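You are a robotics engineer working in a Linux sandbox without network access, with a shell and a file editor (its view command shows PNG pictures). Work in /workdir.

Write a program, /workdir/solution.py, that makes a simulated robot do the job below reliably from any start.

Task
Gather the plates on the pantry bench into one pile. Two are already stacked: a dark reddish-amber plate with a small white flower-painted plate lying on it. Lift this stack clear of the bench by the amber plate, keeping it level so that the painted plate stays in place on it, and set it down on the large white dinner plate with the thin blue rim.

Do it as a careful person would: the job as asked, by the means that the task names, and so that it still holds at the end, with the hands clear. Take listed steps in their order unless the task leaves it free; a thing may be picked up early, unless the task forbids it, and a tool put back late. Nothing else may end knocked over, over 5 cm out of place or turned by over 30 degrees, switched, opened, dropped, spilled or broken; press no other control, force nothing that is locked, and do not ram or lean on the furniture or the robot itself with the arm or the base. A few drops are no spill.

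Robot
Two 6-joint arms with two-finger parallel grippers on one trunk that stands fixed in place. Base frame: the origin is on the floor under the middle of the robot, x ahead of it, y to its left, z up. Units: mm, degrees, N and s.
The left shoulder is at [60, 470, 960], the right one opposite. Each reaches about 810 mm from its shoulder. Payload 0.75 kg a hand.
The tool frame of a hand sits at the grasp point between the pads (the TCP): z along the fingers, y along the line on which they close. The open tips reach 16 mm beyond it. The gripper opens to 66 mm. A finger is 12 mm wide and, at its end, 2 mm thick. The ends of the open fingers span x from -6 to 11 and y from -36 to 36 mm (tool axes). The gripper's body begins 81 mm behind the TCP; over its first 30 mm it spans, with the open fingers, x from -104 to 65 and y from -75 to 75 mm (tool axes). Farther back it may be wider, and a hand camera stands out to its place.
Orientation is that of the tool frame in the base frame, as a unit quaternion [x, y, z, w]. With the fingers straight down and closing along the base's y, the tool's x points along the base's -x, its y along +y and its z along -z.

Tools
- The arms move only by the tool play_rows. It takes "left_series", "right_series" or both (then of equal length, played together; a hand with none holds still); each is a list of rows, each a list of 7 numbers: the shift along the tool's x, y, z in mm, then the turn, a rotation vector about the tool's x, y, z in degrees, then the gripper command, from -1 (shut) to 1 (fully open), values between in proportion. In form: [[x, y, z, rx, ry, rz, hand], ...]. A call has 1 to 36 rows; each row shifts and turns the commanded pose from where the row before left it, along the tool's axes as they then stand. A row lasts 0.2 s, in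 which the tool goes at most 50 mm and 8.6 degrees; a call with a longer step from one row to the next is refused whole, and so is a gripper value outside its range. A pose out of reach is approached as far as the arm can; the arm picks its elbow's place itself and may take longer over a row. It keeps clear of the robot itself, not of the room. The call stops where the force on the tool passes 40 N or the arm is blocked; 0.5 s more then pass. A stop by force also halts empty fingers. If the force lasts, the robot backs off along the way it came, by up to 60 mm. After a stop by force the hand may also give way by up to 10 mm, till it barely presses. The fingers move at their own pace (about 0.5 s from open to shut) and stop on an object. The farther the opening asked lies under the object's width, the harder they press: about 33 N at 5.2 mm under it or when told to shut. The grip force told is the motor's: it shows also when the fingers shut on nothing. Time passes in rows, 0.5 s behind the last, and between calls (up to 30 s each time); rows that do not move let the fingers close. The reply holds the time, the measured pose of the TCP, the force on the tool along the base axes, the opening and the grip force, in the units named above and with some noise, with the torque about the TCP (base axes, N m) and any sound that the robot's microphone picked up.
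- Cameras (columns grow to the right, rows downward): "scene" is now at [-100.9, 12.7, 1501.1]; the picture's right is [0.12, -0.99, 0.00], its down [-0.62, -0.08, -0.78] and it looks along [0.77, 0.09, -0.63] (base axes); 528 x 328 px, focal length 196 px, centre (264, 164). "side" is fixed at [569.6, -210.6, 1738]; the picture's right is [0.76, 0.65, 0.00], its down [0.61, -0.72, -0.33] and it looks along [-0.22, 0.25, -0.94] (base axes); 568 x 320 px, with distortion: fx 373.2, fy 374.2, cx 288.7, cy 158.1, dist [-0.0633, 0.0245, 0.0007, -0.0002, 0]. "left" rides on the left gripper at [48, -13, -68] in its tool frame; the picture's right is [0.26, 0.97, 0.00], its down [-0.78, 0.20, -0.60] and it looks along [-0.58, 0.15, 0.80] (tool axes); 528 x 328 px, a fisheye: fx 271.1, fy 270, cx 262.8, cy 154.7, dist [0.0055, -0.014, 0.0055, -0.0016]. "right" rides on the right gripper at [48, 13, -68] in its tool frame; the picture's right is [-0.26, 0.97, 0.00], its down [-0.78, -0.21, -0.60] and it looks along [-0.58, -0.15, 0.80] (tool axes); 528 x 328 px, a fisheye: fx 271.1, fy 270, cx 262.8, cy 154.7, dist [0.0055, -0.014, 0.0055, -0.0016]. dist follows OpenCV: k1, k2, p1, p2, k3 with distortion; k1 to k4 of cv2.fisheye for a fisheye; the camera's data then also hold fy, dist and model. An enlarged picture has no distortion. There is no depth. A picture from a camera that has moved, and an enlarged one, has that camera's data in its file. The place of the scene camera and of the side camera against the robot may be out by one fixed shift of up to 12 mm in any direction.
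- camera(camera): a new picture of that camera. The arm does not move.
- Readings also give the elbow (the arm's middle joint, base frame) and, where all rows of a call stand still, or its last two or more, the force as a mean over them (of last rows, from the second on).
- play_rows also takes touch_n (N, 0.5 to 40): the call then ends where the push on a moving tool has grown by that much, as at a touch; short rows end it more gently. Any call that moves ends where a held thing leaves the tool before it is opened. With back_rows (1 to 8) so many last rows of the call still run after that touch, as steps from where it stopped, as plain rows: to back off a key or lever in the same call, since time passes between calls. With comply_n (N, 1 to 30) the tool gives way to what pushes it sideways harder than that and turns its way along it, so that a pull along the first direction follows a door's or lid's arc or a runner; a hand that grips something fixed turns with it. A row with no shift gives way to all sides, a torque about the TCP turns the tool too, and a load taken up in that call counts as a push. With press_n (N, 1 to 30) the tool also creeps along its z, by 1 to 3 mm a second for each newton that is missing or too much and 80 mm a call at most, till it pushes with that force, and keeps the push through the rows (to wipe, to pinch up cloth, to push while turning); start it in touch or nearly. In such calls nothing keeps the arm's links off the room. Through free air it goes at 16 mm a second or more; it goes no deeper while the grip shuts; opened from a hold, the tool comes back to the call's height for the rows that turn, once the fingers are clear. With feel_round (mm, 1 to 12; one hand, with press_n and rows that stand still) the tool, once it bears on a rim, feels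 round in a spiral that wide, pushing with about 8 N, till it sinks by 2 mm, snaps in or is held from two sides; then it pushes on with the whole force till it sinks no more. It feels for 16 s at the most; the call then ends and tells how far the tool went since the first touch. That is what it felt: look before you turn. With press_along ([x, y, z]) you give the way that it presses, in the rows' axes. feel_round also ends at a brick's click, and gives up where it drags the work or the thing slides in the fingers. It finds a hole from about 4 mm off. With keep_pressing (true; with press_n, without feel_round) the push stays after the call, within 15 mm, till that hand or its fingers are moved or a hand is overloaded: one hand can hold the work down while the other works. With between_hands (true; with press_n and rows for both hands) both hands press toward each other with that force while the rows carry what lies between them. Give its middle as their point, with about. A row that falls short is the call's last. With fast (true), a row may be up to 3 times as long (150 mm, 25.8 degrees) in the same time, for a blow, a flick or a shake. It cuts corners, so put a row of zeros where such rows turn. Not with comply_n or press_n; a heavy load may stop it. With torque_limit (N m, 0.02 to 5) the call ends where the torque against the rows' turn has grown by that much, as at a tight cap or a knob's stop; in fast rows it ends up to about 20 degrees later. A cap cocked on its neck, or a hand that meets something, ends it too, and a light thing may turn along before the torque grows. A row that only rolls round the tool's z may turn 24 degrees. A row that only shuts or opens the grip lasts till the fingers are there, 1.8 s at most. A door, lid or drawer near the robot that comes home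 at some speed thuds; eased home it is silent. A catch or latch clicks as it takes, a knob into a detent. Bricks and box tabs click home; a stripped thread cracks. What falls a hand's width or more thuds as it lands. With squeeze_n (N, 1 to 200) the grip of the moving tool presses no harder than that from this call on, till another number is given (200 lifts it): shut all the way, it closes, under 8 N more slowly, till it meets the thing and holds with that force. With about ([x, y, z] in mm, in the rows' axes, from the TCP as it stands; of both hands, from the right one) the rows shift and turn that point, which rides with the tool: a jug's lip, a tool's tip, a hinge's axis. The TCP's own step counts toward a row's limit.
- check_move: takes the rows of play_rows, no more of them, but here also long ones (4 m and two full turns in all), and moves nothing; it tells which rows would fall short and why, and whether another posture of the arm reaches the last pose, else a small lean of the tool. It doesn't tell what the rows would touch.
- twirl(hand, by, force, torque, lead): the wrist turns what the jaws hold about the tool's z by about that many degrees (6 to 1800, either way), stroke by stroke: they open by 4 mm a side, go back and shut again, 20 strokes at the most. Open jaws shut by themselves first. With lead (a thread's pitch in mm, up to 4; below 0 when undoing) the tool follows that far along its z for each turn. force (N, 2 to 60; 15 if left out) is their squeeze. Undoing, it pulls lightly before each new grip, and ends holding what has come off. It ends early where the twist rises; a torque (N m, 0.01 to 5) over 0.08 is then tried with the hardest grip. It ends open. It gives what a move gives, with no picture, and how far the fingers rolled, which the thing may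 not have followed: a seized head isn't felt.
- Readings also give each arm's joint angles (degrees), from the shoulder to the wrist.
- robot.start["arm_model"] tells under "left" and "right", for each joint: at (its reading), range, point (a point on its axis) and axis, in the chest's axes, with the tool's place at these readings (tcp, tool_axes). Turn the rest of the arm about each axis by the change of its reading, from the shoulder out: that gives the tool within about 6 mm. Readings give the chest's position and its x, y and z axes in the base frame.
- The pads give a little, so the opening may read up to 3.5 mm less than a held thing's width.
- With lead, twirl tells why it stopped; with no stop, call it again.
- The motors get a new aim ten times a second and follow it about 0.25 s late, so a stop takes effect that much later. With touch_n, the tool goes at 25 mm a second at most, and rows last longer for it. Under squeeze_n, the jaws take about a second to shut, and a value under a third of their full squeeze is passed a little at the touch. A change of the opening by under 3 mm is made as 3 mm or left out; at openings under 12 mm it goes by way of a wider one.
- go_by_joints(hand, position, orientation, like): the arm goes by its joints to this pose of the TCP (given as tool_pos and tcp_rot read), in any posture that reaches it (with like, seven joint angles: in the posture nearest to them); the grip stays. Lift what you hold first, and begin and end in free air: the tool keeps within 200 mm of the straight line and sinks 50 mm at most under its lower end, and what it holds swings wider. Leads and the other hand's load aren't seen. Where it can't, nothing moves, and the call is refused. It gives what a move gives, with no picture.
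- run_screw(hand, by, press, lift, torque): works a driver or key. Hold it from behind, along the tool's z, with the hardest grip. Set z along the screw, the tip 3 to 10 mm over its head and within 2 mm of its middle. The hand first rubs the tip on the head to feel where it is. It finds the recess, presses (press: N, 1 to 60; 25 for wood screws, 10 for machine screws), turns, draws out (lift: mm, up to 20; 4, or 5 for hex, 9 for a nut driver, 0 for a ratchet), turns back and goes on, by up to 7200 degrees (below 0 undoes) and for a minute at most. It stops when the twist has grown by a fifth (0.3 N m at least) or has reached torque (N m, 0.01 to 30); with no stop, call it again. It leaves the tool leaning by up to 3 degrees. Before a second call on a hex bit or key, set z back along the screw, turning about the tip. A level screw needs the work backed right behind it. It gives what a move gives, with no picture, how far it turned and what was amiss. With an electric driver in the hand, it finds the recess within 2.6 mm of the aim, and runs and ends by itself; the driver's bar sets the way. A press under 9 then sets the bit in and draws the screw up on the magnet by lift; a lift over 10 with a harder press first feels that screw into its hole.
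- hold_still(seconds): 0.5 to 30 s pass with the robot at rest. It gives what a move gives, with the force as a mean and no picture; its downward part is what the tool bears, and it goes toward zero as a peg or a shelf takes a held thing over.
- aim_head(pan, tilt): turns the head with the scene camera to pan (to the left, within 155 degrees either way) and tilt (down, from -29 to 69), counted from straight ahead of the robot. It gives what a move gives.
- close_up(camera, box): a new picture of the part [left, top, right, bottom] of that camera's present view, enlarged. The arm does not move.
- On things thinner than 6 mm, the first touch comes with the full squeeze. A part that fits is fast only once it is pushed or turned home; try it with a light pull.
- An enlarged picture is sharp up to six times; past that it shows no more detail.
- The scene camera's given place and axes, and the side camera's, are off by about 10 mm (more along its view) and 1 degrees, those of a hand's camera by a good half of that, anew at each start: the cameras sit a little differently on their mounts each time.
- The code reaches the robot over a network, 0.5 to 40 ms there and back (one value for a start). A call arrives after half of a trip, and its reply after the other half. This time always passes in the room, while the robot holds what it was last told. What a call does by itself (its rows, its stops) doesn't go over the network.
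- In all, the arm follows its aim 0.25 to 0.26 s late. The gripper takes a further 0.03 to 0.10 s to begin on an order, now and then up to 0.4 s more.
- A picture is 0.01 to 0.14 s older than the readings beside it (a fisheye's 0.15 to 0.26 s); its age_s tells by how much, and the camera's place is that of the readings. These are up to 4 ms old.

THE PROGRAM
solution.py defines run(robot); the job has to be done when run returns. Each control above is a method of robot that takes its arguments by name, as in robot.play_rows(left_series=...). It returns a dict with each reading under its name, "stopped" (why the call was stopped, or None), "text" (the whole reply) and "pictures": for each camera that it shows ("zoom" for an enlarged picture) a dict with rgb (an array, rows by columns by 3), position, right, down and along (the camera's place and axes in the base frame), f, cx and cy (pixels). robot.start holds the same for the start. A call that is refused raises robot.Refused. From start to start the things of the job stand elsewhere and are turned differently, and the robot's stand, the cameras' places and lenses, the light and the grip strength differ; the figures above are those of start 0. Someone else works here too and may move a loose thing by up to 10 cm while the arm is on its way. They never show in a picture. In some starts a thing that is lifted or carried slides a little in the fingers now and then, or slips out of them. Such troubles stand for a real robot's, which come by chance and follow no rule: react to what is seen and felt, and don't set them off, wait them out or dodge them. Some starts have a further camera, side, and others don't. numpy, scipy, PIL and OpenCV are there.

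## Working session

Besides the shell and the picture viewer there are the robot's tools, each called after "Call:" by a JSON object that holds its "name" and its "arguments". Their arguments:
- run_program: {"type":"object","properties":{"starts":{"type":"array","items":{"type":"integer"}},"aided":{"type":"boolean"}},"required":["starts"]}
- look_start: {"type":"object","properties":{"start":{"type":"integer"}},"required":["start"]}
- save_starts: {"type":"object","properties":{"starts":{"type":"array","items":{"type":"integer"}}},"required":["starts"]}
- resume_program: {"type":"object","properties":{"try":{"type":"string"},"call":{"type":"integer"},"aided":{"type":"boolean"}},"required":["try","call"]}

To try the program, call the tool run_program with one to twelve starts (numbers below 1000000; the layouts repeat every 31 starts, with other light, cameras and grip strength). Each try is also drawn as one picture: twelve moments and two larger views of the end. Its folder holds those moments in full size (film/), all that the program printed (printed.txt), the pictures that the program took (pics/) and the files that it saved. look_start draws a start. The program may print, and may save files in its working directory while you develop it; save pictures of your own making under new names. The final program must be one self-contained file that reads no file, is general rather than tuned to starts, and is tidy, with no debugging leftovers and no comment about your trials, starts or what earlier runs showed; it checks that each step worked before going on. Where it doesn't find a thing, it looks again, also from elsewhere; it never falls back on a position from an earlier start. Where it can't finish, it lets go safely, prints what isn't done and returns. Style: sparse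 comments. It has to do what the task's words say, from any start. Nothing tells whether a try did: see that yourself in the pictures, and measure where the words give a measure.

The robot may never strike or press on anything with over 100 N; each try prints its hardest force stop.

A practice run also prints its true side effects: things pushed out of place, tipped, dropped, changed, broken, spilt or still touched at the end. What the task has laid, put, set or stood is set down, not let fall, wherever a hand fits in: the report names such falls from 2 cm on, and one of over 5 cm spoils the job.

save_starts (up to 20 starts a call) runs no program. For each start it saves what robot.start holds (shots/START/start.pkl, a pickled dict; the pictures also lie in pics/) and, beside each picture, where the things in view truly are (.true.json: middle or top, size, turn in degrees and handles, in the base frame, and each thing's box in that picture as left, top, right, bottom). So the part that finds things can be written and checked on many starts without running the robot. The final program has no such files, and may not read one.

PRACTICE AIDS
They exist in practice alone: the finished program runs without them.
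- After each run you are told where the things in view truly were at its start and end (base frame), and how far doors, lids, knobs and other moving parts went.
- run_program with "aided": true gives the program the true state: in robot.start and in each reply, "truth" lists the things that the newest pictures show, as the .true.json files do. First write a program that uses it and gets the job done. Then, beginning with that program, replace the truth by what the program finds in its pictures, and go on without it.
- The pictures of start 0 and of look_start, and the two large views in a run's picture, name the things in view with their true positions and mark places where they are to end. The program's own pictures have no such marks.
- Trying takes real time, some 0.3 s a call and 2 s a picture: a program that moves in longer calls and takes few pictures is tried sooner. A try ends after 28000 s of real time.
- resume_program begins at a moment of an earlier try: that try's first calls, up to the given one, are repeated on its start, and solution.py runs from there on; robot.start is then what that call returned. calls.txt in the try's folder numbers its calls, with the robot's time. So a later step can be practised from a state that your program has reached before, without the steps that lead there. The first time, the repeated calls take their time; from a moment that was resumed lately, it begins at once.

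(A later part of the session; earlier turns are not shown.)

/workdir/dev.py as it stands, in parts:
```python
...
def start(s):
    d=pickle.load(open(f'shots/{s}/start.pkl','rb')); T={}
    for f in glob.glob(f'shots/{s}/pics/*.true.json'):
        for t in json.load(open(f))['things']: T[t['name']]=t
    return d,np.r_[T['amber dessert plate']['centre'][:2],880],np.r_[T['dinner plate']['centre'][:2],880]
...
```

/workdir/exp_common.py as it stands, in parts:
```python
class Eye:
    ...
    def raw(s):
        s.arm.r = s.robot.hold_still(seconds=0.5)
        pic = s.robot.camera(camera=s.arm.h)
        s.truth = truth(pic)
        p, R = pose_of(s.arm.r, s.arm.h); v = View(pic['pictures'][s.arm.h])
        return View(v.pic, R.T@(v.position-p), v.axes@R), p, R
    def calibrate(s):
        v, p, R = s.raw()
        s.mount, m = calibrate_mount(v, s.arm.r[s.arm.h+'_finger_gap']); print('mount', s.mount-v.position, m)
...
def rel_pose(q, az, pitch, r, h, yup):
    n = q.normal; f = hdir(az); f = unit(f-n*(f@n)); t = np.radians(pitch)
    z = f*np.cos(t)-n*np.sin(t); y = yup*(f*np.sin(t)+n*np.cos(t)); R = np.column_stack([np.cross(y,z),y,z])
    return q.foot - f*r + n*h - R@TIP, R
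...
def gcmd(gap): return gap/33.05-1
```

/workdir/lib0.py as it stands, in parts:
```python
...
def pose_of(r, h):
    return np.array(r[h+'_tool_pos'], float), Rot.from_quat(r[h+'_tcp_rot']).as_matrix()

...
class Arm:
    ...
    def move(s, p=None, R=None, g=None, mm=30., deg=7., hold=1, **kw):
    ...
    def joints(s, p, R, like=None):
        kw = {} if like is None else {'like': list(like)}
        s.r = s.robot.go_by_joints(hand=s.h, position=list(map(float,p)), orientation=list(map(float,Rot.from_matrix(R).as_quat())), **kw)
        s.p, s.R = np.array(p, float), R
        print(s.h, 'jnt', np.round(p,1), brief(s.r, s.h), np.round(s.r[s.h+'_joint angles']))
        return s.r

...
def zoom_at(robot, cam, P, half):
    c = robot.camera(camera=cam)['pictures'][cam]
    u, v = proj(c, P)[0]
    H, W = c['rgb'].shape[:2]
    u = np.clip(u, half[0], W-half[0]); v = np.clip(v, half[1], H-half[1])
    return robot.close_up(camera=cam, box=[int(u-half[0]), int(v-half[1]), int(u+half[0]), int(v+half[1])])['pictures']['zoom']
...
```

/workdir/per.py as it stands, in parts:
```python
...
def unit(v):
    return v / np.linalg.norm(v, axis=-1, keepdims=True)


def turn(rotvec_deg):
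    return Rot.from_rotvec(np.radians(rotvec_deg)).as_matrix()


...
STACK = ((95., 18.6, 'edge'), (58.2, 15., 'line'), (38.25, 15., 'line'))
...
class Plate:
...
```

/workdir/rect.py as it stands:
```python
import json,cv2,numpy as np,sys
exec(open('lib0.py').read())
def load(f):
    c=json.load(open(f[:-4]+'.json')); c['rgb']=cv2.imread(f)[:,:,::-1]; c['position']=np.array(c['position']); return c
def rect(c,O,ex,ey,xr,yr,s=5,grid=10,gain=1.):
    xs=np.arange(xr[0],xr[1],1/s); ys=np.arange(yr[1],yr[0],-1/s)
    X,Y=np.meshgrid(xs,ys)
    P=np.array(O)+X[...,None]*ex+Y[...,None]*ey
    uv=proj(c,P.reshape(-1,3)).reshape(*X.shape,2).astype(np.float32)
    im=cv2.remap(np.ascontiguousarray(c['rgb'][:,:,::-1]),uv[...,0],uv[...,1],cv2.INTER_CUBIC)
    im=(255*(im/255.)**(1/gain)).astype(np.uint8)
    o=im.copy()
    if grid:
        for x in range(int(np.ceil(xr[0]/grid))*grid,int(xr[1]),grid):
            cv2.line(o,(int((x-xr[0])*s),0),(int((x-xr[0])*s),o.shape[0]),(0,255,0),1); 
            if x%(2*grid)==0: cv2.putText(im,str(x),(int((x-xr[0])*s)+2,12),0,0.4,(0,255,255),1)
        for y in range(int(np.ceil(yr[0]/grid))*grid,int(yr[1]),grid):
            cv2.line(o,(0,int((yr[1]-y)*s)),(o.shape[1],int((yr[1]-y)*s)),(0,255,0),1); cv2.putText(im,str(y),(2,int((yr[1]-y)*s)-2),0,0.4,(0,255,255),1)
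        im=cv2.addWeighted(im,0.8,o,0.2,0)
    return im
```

View /workdir/v/t.png

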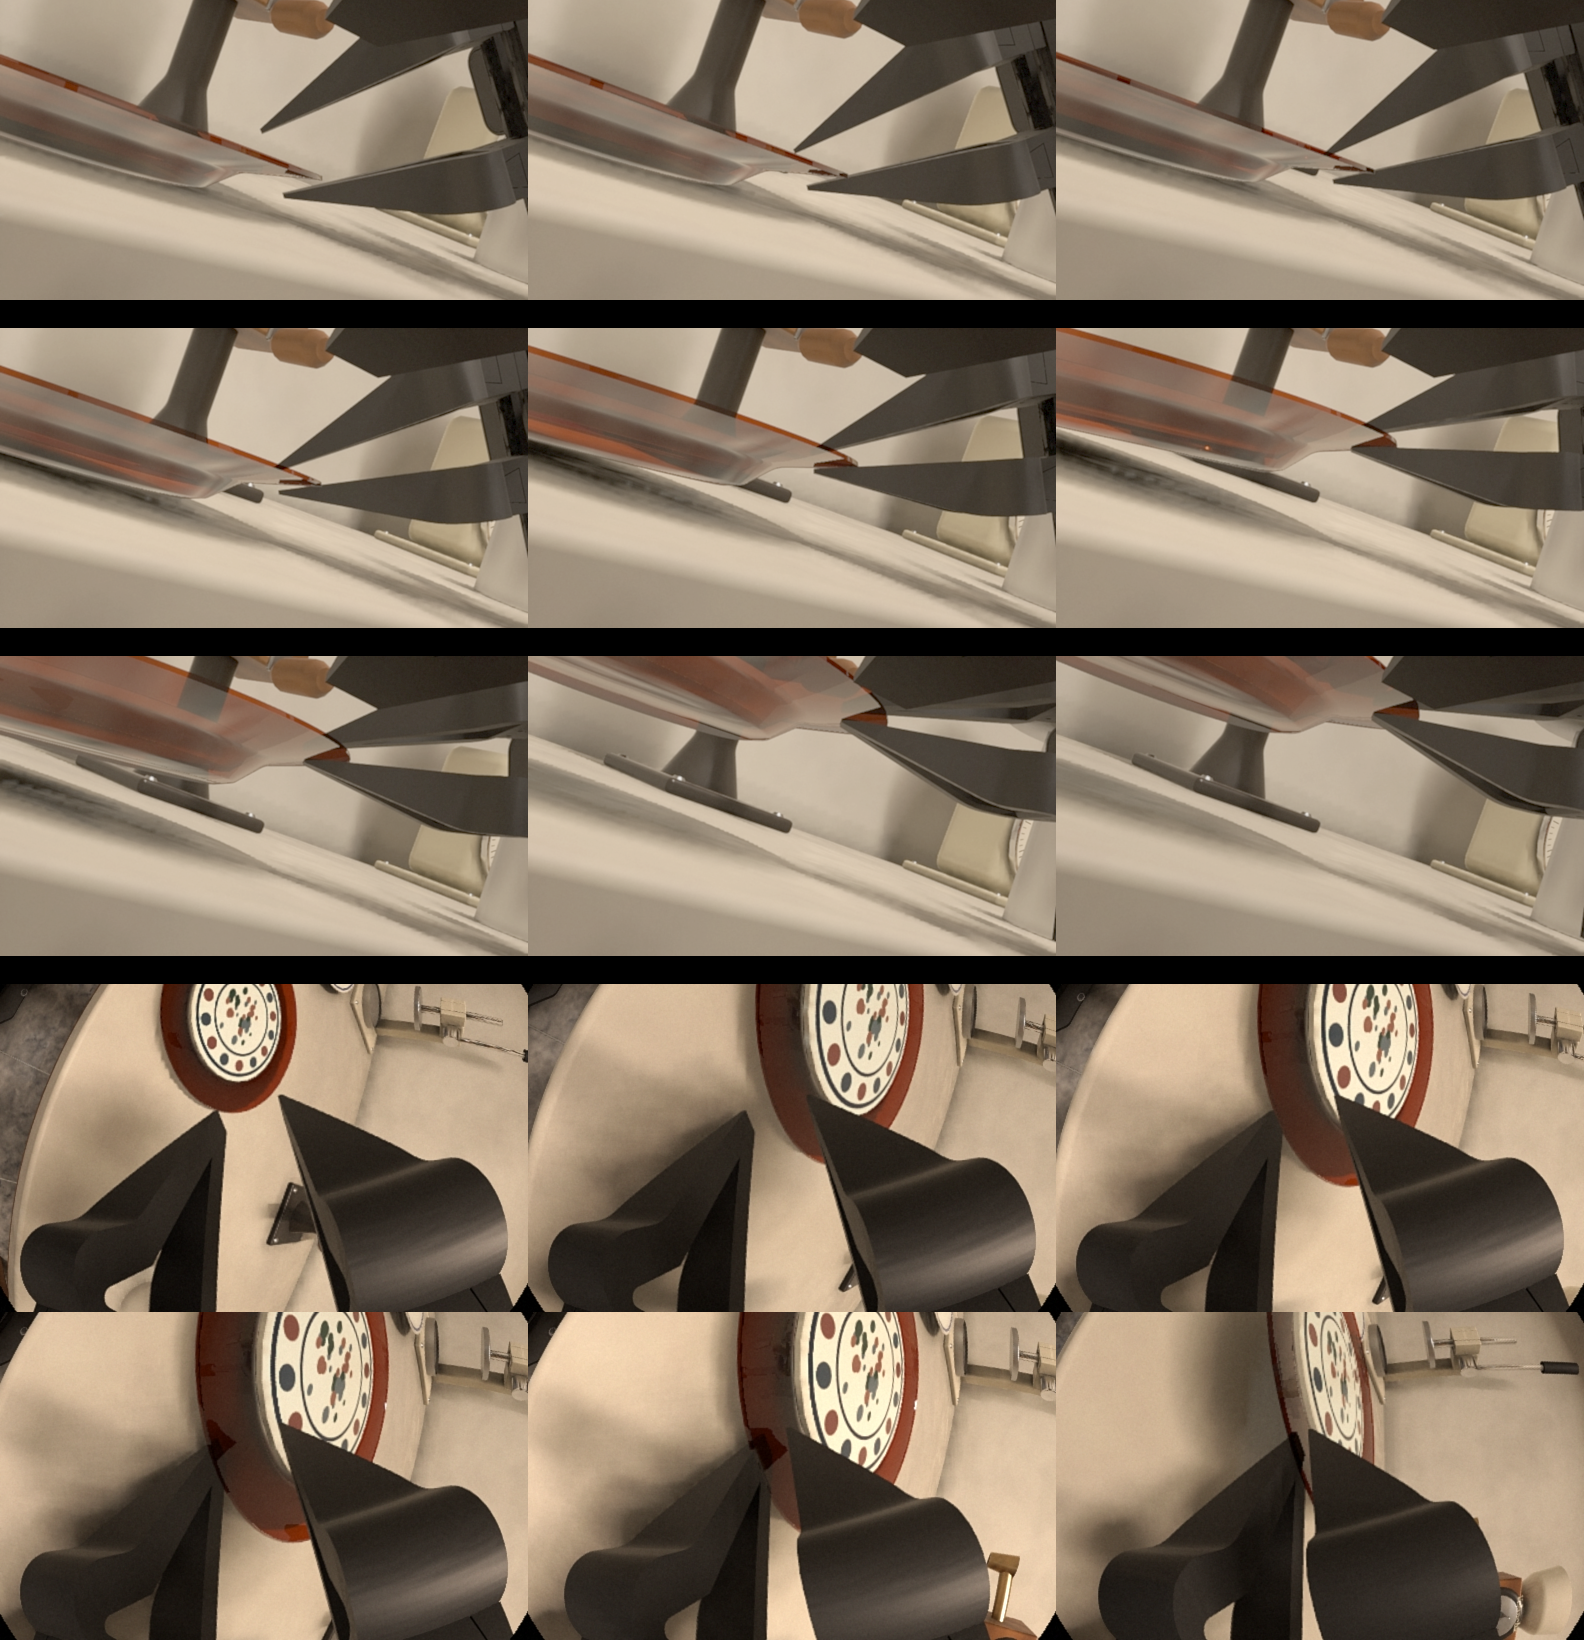

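```bash
cd /workdir; cat > kin.py <<'E'


class Chain:
    """Kinematics of one arm from the robot's own arm model; angles are the six moving joints."""

    def __init__(self, start, hand):
        model = start['arm_model'][hand]
        self.moving = [i for i, (low, high) in enumerate(model['range']) if high > low]
        self.count = len(model['range'])
        chest_axes = np.array(start['chest axes'], float).T
        chest = np.array(start['chest position'], float)
        self.rest = np.array(model['at'], float)[self.moving]
        self.limits = np.array(model['range'], float)[self.moving]
        self.points = np.array(model['point'], float)[self.moving] @ chest_axes.T + chest
        self.axes = unit(np.array(model['axis'], float)[self.moving]) @ chest_axes.T
        self.tcp = chest_axes @ np.array(model['tcp'], float) + chest
        self.tool = Rot.from_matrix(chest_axes @ np.array(model['tool_axes'], float).T).as_matrix()

    def forward(self, angles):
        """The tool's position and axes, and each joint's point and axis."""
        rot, shift, points, axes = np.eye(3), np.zeros(3), [], []
        for point, axis, step in zip(self.points, self.axes, turn(self.axes * (angles - self.rest)[:, None])):
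            points.append(rot @ point + shift)
            axes.append(rot @ axis)
            rot, shift = rot @ step, shift + rot @ (point - step @ point)
        return rot @ self.tcp + shift, rot @ self.tool, np.array(points), np.array(axes)

    def inverse(self, position, rot, angles):
        """Joint angles for a pose, followed on from the given ones; None where it is out of reach."""
        angles = np.array(angles, float)
        for _ in range(40):
            p, r, points, axes = self.forward(angles)
            error = np.r_[position - p, 200 * Rot.from_matrix(rot @ r.T).as_rotvec()]
            if np.abs(error).max() < 0.02:
                return angles
            jacobian = np.hstack([np.cross(axes, p - points), 200 * axes]).T
            step = np.degrees(np.linalg.solve(jacobian.T @ jacobian + 4 * np.eye(6), jacobian.T @ error))
            angles = np.clip(angles + step / max(1, np.abs(step).max() / 25), *self.limits.T)
        return None
E
python3 - <<'E'
exec(open('dev.py').read()); exec(open('kin.py').read()); exec(open('exp_common.py').read())
d,A,D=start(0)
for h,q,p in (('right',[36.2,-30.1,150.6,84.1,8.4,1.2],[307.9,-252.9,993.9]),('left',[13.8,-17.2,93.6,0.3,104.6,13.9],[308.7,407.5,1135.0])):
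    print(Chain(d,h).forward(np.array(q))[0]-p)
ch=Chain(d,'left')
for s in (0,1,5,7,13,18,19,22,27,4,16):
    _,A,D=start(s)
    for az in (0,-25):
      o=[]
      for C,pitch,h in ((A,35,14),(A,12,55),(D,12,55),(D,38,20)):
        p,R=rel_pose(Plate(STACK,C),az,pitch,78,h,-1)
        q=ch.inverse(p,R,[70,20,120,80,-60,0])
        o.append(None if q is None else np.round(q).astype(int).tolist())
      print(s,az,o)
# platform and bench edges from the top view
exec(open('rect.py').read())
d,A,D=start(7); c=d['pictures']['side']; c['position']=np.array(c['position']); print(c['position'])
d2,A,D=start(2); c2=d2['pictures']['scene']; c2['position']=np.array(c2['position'])
cv2.imwrite('v/t.png',np.vstack([rect(k,[0,0,833],np.array([0,-1.,0]),np.array([1.,0,0]),(-700,700),(-100,400),1,grid=50,gain=1.8) for k in (c,c2)]))
E
```

```text
[0.1 0.5 0.3]
[-0.2  0.7  0.1]
0 0 [[77, 65, 28, 125, -78, -5], [80, 64, 37, 100, -78, 9], [58, 23, 118, 71, -61, 53], [52, 19, 111, 105, -40, 20]]
0 -25 [[71, 39, 79, 113, -40, 2], [74, 39, 87, 74, -50, 37], [39, 14, 135, 19, -48, 80], [38, 11, 124, 58, -12, 40]]
1 0 [[79, 31, 94, 116, -63, 25], [83, 34, 96, 95, -77, 39], [73, 5, 151, 79, -72, 66], [63, -5, 146, 99, -45, 37]]
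1 -25 [[72, 17, 119, 90, -37, 31], [76, 19, 125, 64, -58, 58], [40, -7, 169, 17, -61, 85], [36, -18, 158, 37, -15, 61]]
5 0 [[72, 45, 67, 119, -63, 9], [76, 47, 71, 94, -72, 26], [81, 9, 145, 87, -75, 63], [71, -1, 141, 106, -51, 38]]
5 -25 [[65, 29, 96, 101, -32, 13], [68, 30, 104, 62, -49, 50], [60, -5, 166, 39, -63, 78], [52, -16, 156, 66, -23, 43]]
7 0 [[86, 40, 76, 121, -72, 20], [89, 44, 77, 100, -83, 30], [77, 6, 148, 83, -74, 64], [67, -4, 144, 102, -48, 37]]
7 -25 [[81, 24, 106, 102, -44, 24], [85, 26, 112, 75, -61, 49], [50, -6, 168, 28, -62, 81], [43, -17, 158, 53, -18, 50]]
13 0 [[69, 65, 28, 126, -71, -10], [72, 62, 41, 98, -70, 10], [72, 16, 132, 81, -70, 57], [65, 9, 127, 105, -48, 31]]
13 -25 [[62, 40, 76, 115, -33, -5], [65, 40, 86, 67, -43, 40], [54, 4, 152, 34, -58, 77], [49, -3, 143, 64, -21, 43]]
18 0 [[78, 27, 101, 114, -61, 28], [83, 31, 103, 94, -77, 43], [57, 3, 155, 63, -67, 69], [48, -7, 147, 88, -36, 37]]
18 -25 [[70, 13, 124, 87, -36, 34], [75, 17, 130, 61, -59, 61], [15, -4, 165, -11, -59, 94], [18, -13, 154, -25, -14, 110]]
19 0 [None, None, [74, 32, 101, 88, -70, 41], [69, 28, 95, 116, -55, 18]]
19 -25 [None, [82, 63, 40, 96, -56, 7], [64, 19, 126, 50, -52, 63], [59, 15, 117, 93, -26, 20]]
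22 0 [None, None, [77, 17, 130, 86, -73, 56], [70, 9, 126, 108, -51, 32]]
22 -25 [[79, 51, 56, 122, -51, -7], [82, 50, 66, 87, -55, 23], [62, 4, 152, 43, -60, 74], [56, -3, 143, 73, -25, 39]]
27 0 [[78, 26, 102, 113, -61, 28], [83, 30, 105, 94, -77, 43], [50, 3, 154, 56, -64, 71], [42, -6, 146, 83, -32, 37]]
27 -25 [[70, 12, 125, 86, -36, 35], [75, 16, 131, 61, -59, 61], [9, -2, 161, -18, -59, 96], [12, -10, 151, -39, -16, 120]]
4 0 [None, None, [69, 21, 122, 80, -68, 53], [63, 16, 116, 107, -47, 25]]
4 -25 [[73, 46, 64, 120, -44, -6], [76, 46, 74, 81, -50, 29], [52, 10, 142, 34, -54, 75], [49, 5, 133, 70, -20, 36]]
16 0 [[66, 39, 78, 115, -56, 11], [69, 41, 83, 89, -66, 32], [66, 8, 145, 74, -69, 64], [58, 0, 139, 97, -42, 35]]
16 -25 [[56, 26, 102, 92, -25, 17], [59, 27, 111, 50, -45, 58], [37, -1, 161, 14, -58, 85], [35, -10, 151, 32, -15, 65]]
[ 268.4   80.9 1802.7]
```

View /workdir/v/t.png

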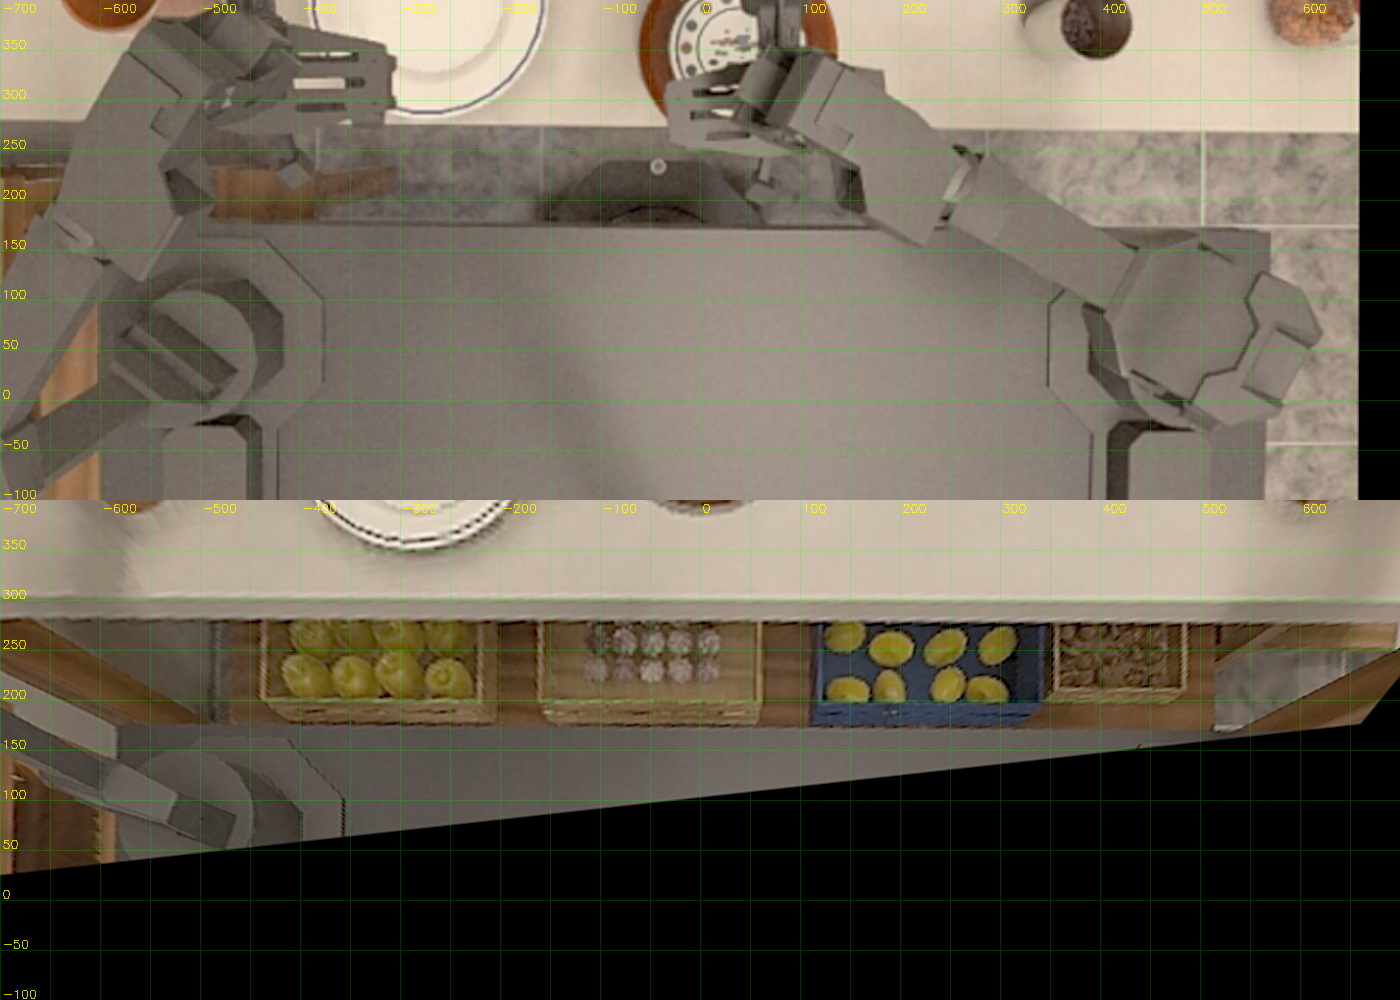

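```bash
cd /workdir; cat lib0.py per.py kin.py exp_common.py > solution.py; cat >> solution.py <<'E'

def run(robot):
    L, R = Arm(robot,'left'), Arm(robot,'right'); ch=Chain(robot.start,'left')
    T={t['name']:t for t in robot.start['truth']}
    A=np.r_[T['amber dessert plate']['centre'][:2],880.]; az=-10
    R.move(R.p+[0,0,80]); R.move([290,-470,1180])
    L.move([280,300,1200])
    P=Plate(STACK,A)
    p,Q=rel_pose(P,az,30,130,200,-1)
    q=ch.inverse(p,Q,[70,20,120,80,-60,0])
    L.joints(p,Q,like=[q[0],q[1],0,*q[2:]])
    log=[]
    def rec(tag):
        nonlocal q
        q=ch.inverse(L.p,L.R,q); rd=np.array(L.r['left_joint angles'])[ch.moving]
        print('Q',tag,np.round(rd-q,2).tolist(),np.round(pose_of(L.r,'left')[0]-L.p,1).tolist(),L.r['left_force'])
    rec('hover')
    e=Eye(robot,L); e.calibrate(); rec('wait')
    p,Q=rel_pose(P,az,35,130,80,-1); L.move(p,Q); rec('down')
    e.raw(); rec('wait')
    for i in range(3): L.r=robot.hold_still(seconds=1); rec('wait')
    for name,d,n in (('up',[0,0,5],6),('dn',[0,0,-5],6),('fw',[4,0,0],4),('bk',[-4,0,0],4),('lf',[0,4,0],4),('rt',[0,-4,0],4)):
        for i in range(n): L.move(L.p+d); rec(name)
        e.raw()
    for i in range(4): L.move(R=L.R@turn([1,0,0])); rec('rx')
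    for i in range(4): L.move(R=L.R@turn([-1,0,0])); rec('-rx')
    L.move(g=gcmd(24))
    for pitch,r,h in ((35,120,50),(38,112,36),(25,112,62)):
        p,Q=rel_pose(P,az,pitch,r,h,-1); L.move(p,Q,mm=8,deg=2); rec('near'); e.raw()
    zoom_at(robot,'scene',A+[0,120,0],(100,62))
    zoom_at(robot,'scene',A,(50,32))
E
```

```text
(no output)
```

Call:
{"name": "run_program", "arguments": {"starts": [1], "aided": true}}

```text
start 1: the program ran to its end; ended at 68 s after 74 calls; force stops 0; side effects: none; picture: runs/006_start1/film.png
truly, at the start (base frame, mm): amber dessert plate middle [400.0, 24.0, 891.0], turned 90.0 degrees; dinner plate middle [410.0, 270.0, 892.0], turned -81.0 degrees; painted plate middle [400.0, 24.0, 891.0], turned 90.0 degrees; beaker of coffee beans middle [420.0, -286.0, 923.0], turned -90.0 degrees; clay wine jug middle [400.0, 482.0, 945.0], turned -90.0 degrees; coffee mill crank middle [593.0, -300.0, 1022.0], turned to 0.0 degrees (shut 0.0, open 360.0)
truly, at the end (base frame, mm): amber dessert plate middle [400.0, 24.0, 891.0], turned 90.0 degrees; dinner plate middle [410.0, 270.0, 892.0], turned -81.0 degrees; painted plate middle [400.0, 24.0, 891.0], turned 90.0 degrees; lid middle [400.0, -600.0, 1004.0], turned -90.0 degrees; screw jar of lentils middle [400.0, -600.0, 944.0], turned -90.0 degrees; beaker of coffee beans middle [420.0, -286.0, 923.0], turned -90.0 degrees; screw jar of chickpeas middle [400.0, -750.0, 944.0], turned -90.0 degrees; coffee mill crank middle [593.0, -300.0, 1022.0], turned to 0.0 degrees (shut 0.0, open 360.0); clay wine jug middle [400.0, 482.0, 945.0], turned -90.0 degrees; lid middle [400.0, -900.0, 1004.0], turned -90.0 degrees
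truly, parts that move: coffee mill crank turns from 0 (shut) to 360 (open) degrees: 0 at the start, 0 to 0 on the way, 0 at the end; meat mincer crank turns from 0 (shut) to 360 (open) degrees: 0 at the start, 0 to 0 on the way, 0 at the end
 85.  15.   0. 107. 113. -62.  21.]
Q rx [-0.18, 0.15, -0.27, 0.64, 0.13, -0.77] [0.5, -0.4, -1.6] [1.3, -4.2, 4.9]
left cmd [259.6  51.7 969.2] t=55.2 p=[260.1  51.1 968.3] pitch=31.6 az=-9.8 xtilt=-0.0 F=[2.2, -2.7, 4.8] T=[-0.16, 0.29, -0.26] gap=66.0 gf=0.1 stop=None [ 85.  16.   0. 107. 112. -62.  23.]
Q rx [-0.24, 0.12, -0.4, 0.75, 0.22, -0.62] [0.5, -0.6, -0.9] [2.2, -2.7, 4.8]
left cmd [259.6  51.7 969.2] t=56.1 p=[259.7  51.5 967. ] pitch=31.9 az=-9.8 xtilt=-0.1 F=[-0.2, 0.2, 4.5] T=[-0.02, -0.08, -0.06] gap=66.0 gf=0.0 stop=None [ 85.  16.   0. 107. 112. -62.  23.]
Q -rx [0.02, 0.35, 0.03, -0.26, -0.17, 0.53] [0.1, -0.2, -2.2] [-0.2, 0.2, 4.5]
left cmd [259.6  51.7 969.2] t=57.0 p=[259.9  52.7 962.5] pitch=33.4 az=-9.5 xtilt=-0.7 F=[-1.8, 0.3, -0.1] T=[0.12, -0.24, 0.26] gap=66.0 gf=0.2 stop=None [ 85.  16.   0. 107. 113. -62.  21.]
Q -rx [-0.12, 0.56, 0.36, 0.02, 0.27, 0.09] [0.3, 1.0, -6.7] [-1.8, 0.3, -0.1]
left cmd [259.6  51.7 969.2] t=58.0 p=[258.3  54.8 959.1] pitch=34.7 az=-8.9 xtilt=-1.4 F=[-1.6, 10.4, -3.2] T=[0.1, -0.2, 0.09] gap=66.0 gf=0.0 stop=None [ 85.  16.   0. 107. 115. -62.  20.]
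Q -rx [0.06, 0.77, 0.6, 0.38, -0.08, -0.13] [-1.3, 3.1, -10.1] [-1.6, 10.4, -3.2]
left cmd [259.6  51.7 969.2] t=58.9 p=[258.1  54.9 958.6] pitch=35.3 az=-8.7 xtilt=-1.4 F=[-2.4, 10.3, -3.1] T=[0.14, -0.24, 0.21] gap=66.0 gf=0.1 stop=None [ 85.  16.   0. 106. 116. -62.  19.]
Q -rx [0.23, 0.96, 0.65, 0.02, -0.39, 0.46] [-1.5, 3.2, -10.6] [-2.4, 10.3, -3.1]
left cmd [259.6  51.7 969.2] t=60.0 p=[257.8  53.7 958.4] pitch=35.4 az=-9.1 xtilt=-1.2 F=[-1.3, 2.4, -2.3] T=[0.15, -0.13, 0.3] gap=24.2 gf=0.0 stop=None [ 85.  16.   0. 106. 116. -61.  19.]
left cmd [269.4  50.  939.2] t=61.5 p=[267.7  49.9 938.1] pitch=35.2 az=-9.7 xtilt=-0.2 F=[-1.7, -3.2, 5.0] T=[0.19, -0.04, 0.33] gap=24.2 gf=0.0 stop=None [ 83.  18.   0. 107. 113. -58.  23.]
Q near [0.23, 0.15, -0.2, 0.48, -0.27, -0.21] [-1.7, -0.1, -1.1] [-1.7, -3.2, 5.0]
left cmd [277.8  48.5 925.9] t=63.7 p=[276.   52.5 921.3] pitch=38.3 az=-9.1 xtilt=-0.6 F=[-3.8, 13.6, 1.6] T=[0.16, -0.24, 0.23] gap=24.2 gf=0.1 stop=None [ 81.  19.   0. 107. 115. -56.  21.]
Q near [0.25, 0.11, 0.66, 0.22, -0.36, 0.4] [-1.8, 4.0, -4.6] [-3.8, 13.6, 1.6]
left cmd [275.9  48.8 948.8] t=66.8 p=[276.3  48.4 945.8] pitch=25.7 az=-9.8 xtilt=-0.1 F=[1.2, -2.7, 5.2] T=[-0.12, 0.37, -0.25] gap=24.2 gf=0.0 stop=None [ 84.  20.   0. 109. 102. -63.  32.]
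Q near [-0.18, 0.27, -0.32, 0.73, 0.32, -0.51] [0.4, -0.4, -3.0] [1.2, -2.7, 5.2]
```

```bash
cd /workdir; grep -E '^(Q|mount|left jnt)' runs/006_start1/printed.txt | head -42| cut -c1-150
```

```text
left jnt [ 258.8   51.8 1088. ] t=10.9 p=[ 259.6   51.1 1086.8] pitch=30.0 az=-10.3 xtilt=0.3 F=[2.0, -2.3, 4.7] T=[-0.23, -0.05, -0.35] gap=66.0 gf=0
Q hover [-0.1, 0.08, 0.16, -0.1, 0.43, 0.38] [0.8, -0.7, -1.2] [2.0, -2.3, 4.7]
mount [ 7.3 -0.7  3.3] 0.65625
Q wait [-0.1, 0.08, 0.26, -0.1, 0.43, 0.38] [0.7, -0.5, -1.7] [1.6, -2.1, 5.6]
Q down [0.23, 0.16, 0.45, 0.02, 0.11, 0.76] [-2.3, 1.0, -3.9] [0.0, -3.3, 6.6]
Q wait [0.23, 0.16, 0.55, 0.02, 0.11, 0.76] [-2.3, 1.1, -4.2] [-0.9, -1.8, 4.7]
Q wait [0.23, 0.16, 0.55, 0.02, 0.11, 0.76] [-2.4, 1.3, -4.6] [-1.1, -0.5, 5.0]
Q wait [0.23, 0.16, 0.65, 0.02, 0.11, 0.76] [-2.4, 1.5, -5.0] [-0.3, -0.5, 4.2]
Q wait [0.23, 0.26, 0.65, 0.02, 0.11, 0.76] [-2.4, 1.6, -5.3] [-1.1, -0.7, 4.3]
Q up [0.23, 0.72, 1.05, -0.0, 0.49, 0.64] [-2.2, 2.5, -11.3] [-0.9, 9.6, -3.0]
Q up [0.23, 1.18, 1.16, -0.02, 0.37, 0.62] [-2.2, 3.4, -15.3] [-0.5, 7.9, -5.1]
Q up [0.23, 1.62, 0.88, 0.07, 0.27, 0.4] [-2.3, 2.1, -17.3] [0.5, 6.3, -6.7]
Q up [0.23, 1.86, 1.03, 0.17, 0.27, 0.47] [-2.1, 2.7, -20.8] [0.7, 1.8, -9.3]
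Q up [0.23, 1.87, 1.18, 0.07, 0.18, 0.54] [-2.2, 3.0, -21.0] [0.1, 1.4, -8.7]
Q up [0.23, 1.78, 1.26, 0.09, 0.19, 0.6] [-2.3, 3.4, -21.0] [1.2, 1.4, -8.9]
Q dn [0.23, 1.37, 0.78, 0.37, -0.22, 0.14] [-2.2, 3.2, -15.2] [-1.1, -6.5, -1.6]
Q dn [0.23, 0.86, 0.33, 0.37, -0.13, 0.17] [-2.2, 1.2, -9.8] [-0.2, -10.2, 2.3]
Q dn [0.13, 0.42, 0.08, 0.47, -0.13, -0.1] [-1.8, 0.4, -5.1] [-0.6, -5.5, 4.1]
Q dn [0.13, 0.08, -0.14, 0.48, -0.13, -0.08] [-1.4, -0.2, -1.5] [-1.4, -3.0, 6.8]
Q dn [0.13, 0.12, -0.05, 0.4, -0.11, -0.06] [-1.4, 0.3, -2.0] [-1.4, -4.6, 4.8]
Q dn [0.13, 0.06, 0.15, 0.42, -0.09, 0.06] [-1.5, 1.0, -2.1] [-0.4, -3.5, 5.5]
Q fw [0.32, -0.01, 0.36, 0.38, -0.13, 0.34] [-2.5, 1.3, -2.8] [-0.5, -3.6, 5.5]
Q fw [0.1, 0.11, 0.47, 0.43, -0.06, 0.23] [-2.0, 2.3, -4.2] [-2.9, 4.5, 2.2]
Q fw [0.07, 0.03, 0.59, 0.47, -0.2, 0.12] [-1.8, 3.3, -4.4] [-3.0, 7.6, 2.8]
Q fw [0.05, 0.05, 0.72, 0.42, -0.03, 0.21] [-1.6, 3.5, -4.8] [-1.8, 7.6, 1.4]
Q bk [-0.23, 0.13, 0.49, 0.27, 0.4, -0.08] [0.7, 2.2, -5.0] [0.1, 7.3, 2.1]
Q bk [-0.2, 0.21, 0.37, 0.13, 0.34, -0.17] [0.3, 1.4, -4.6] [0.7, 4.6, 1.3]
Q bk [-0.28, 0.29, 0.26, 0.18, 0.37, -0.26] [1.3, 1.0, -4.7] [0.8, 2.6, 1.3]
Q bk [-0.27, 0.36, 0.15, 0.12, 0.41, -0.24] [0.9, 0.3, -4.8] [1.9, 2.4, 1.7]
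Q lf [-0.11, 1.0, -0.12, 0.3, 0.22, -0.36] [0.4, -0.4, -8.2] [1.1, -10.3, 1.0]
Q lf [-0.05, 1.64, -0.19, 0.48, 0.03, -0.27] [0.2, -0.2, -12.6] [0.5, -13.4, -1.1]
Q lf [0.01, 2.09, -0.14, 0.46, -0.15, -0.07] [-0.2, -0.1, -15.3] [2.1, -15.7, -2.7]
Q lf [0.07, 1.83, -0.09, 0.53, -0.23, -0.16] [-0.7, 0.7, -14.4] [0.6, -16.0, -2.1]
Q rt [0.01, 1.19, 0.76, 0.36, -0.05, 0.13] [-0.9, 3.9, -13.6] [-1.0, 6.6, -4.8]
Q rt [-0.05, 0.54, 0.61, 0.28, 0.13, 0.13] [-0.7, 2.9, -8.3] [0.7, 11.3, -2.0]
Q rt [-0.11, 0.1, 0.68, 0.2, 0.32, 0.04] [-0.4, 2.9, -5.4] [-0.5, 15.6, 0.0]
Q rt [-0.17, 0.16, 0.65, 0.22, 0.31, 0.05] [0.1, 2.7, -5.6] [0.2, 15.0, -1.5]
Q rx [-0.14, 0.27, 0.2, 0.78, -0.08, -0.63] [-0.3, 2.4, -5.1] [1.0, 12.2, -0.5]
Q rx [-0.02, 0.36, -0.14, 0.62, -0.23, -0.31] [-0.1, 0.7, -3.1] [1.1, 4.6, 3.0]
Q rx [-0.18, 0.15, -0.27, 0.64, 0.13, -0.77] [0.5, -0.4, -1.6] [1.3, -4.2, 4.9]
Q rx [-0.24, 0.12, -0.4, 0.75, 0.22, -0.62] [0.5, -0.6, -0.9] [2.2, -2.7, 4.8]
Q -rx [0.02, 0.35, 0.03, -0.26, -0.17, 0.53] [0.1, -0.2, -2.2] [-0.2, 0.2, 4.5]
```

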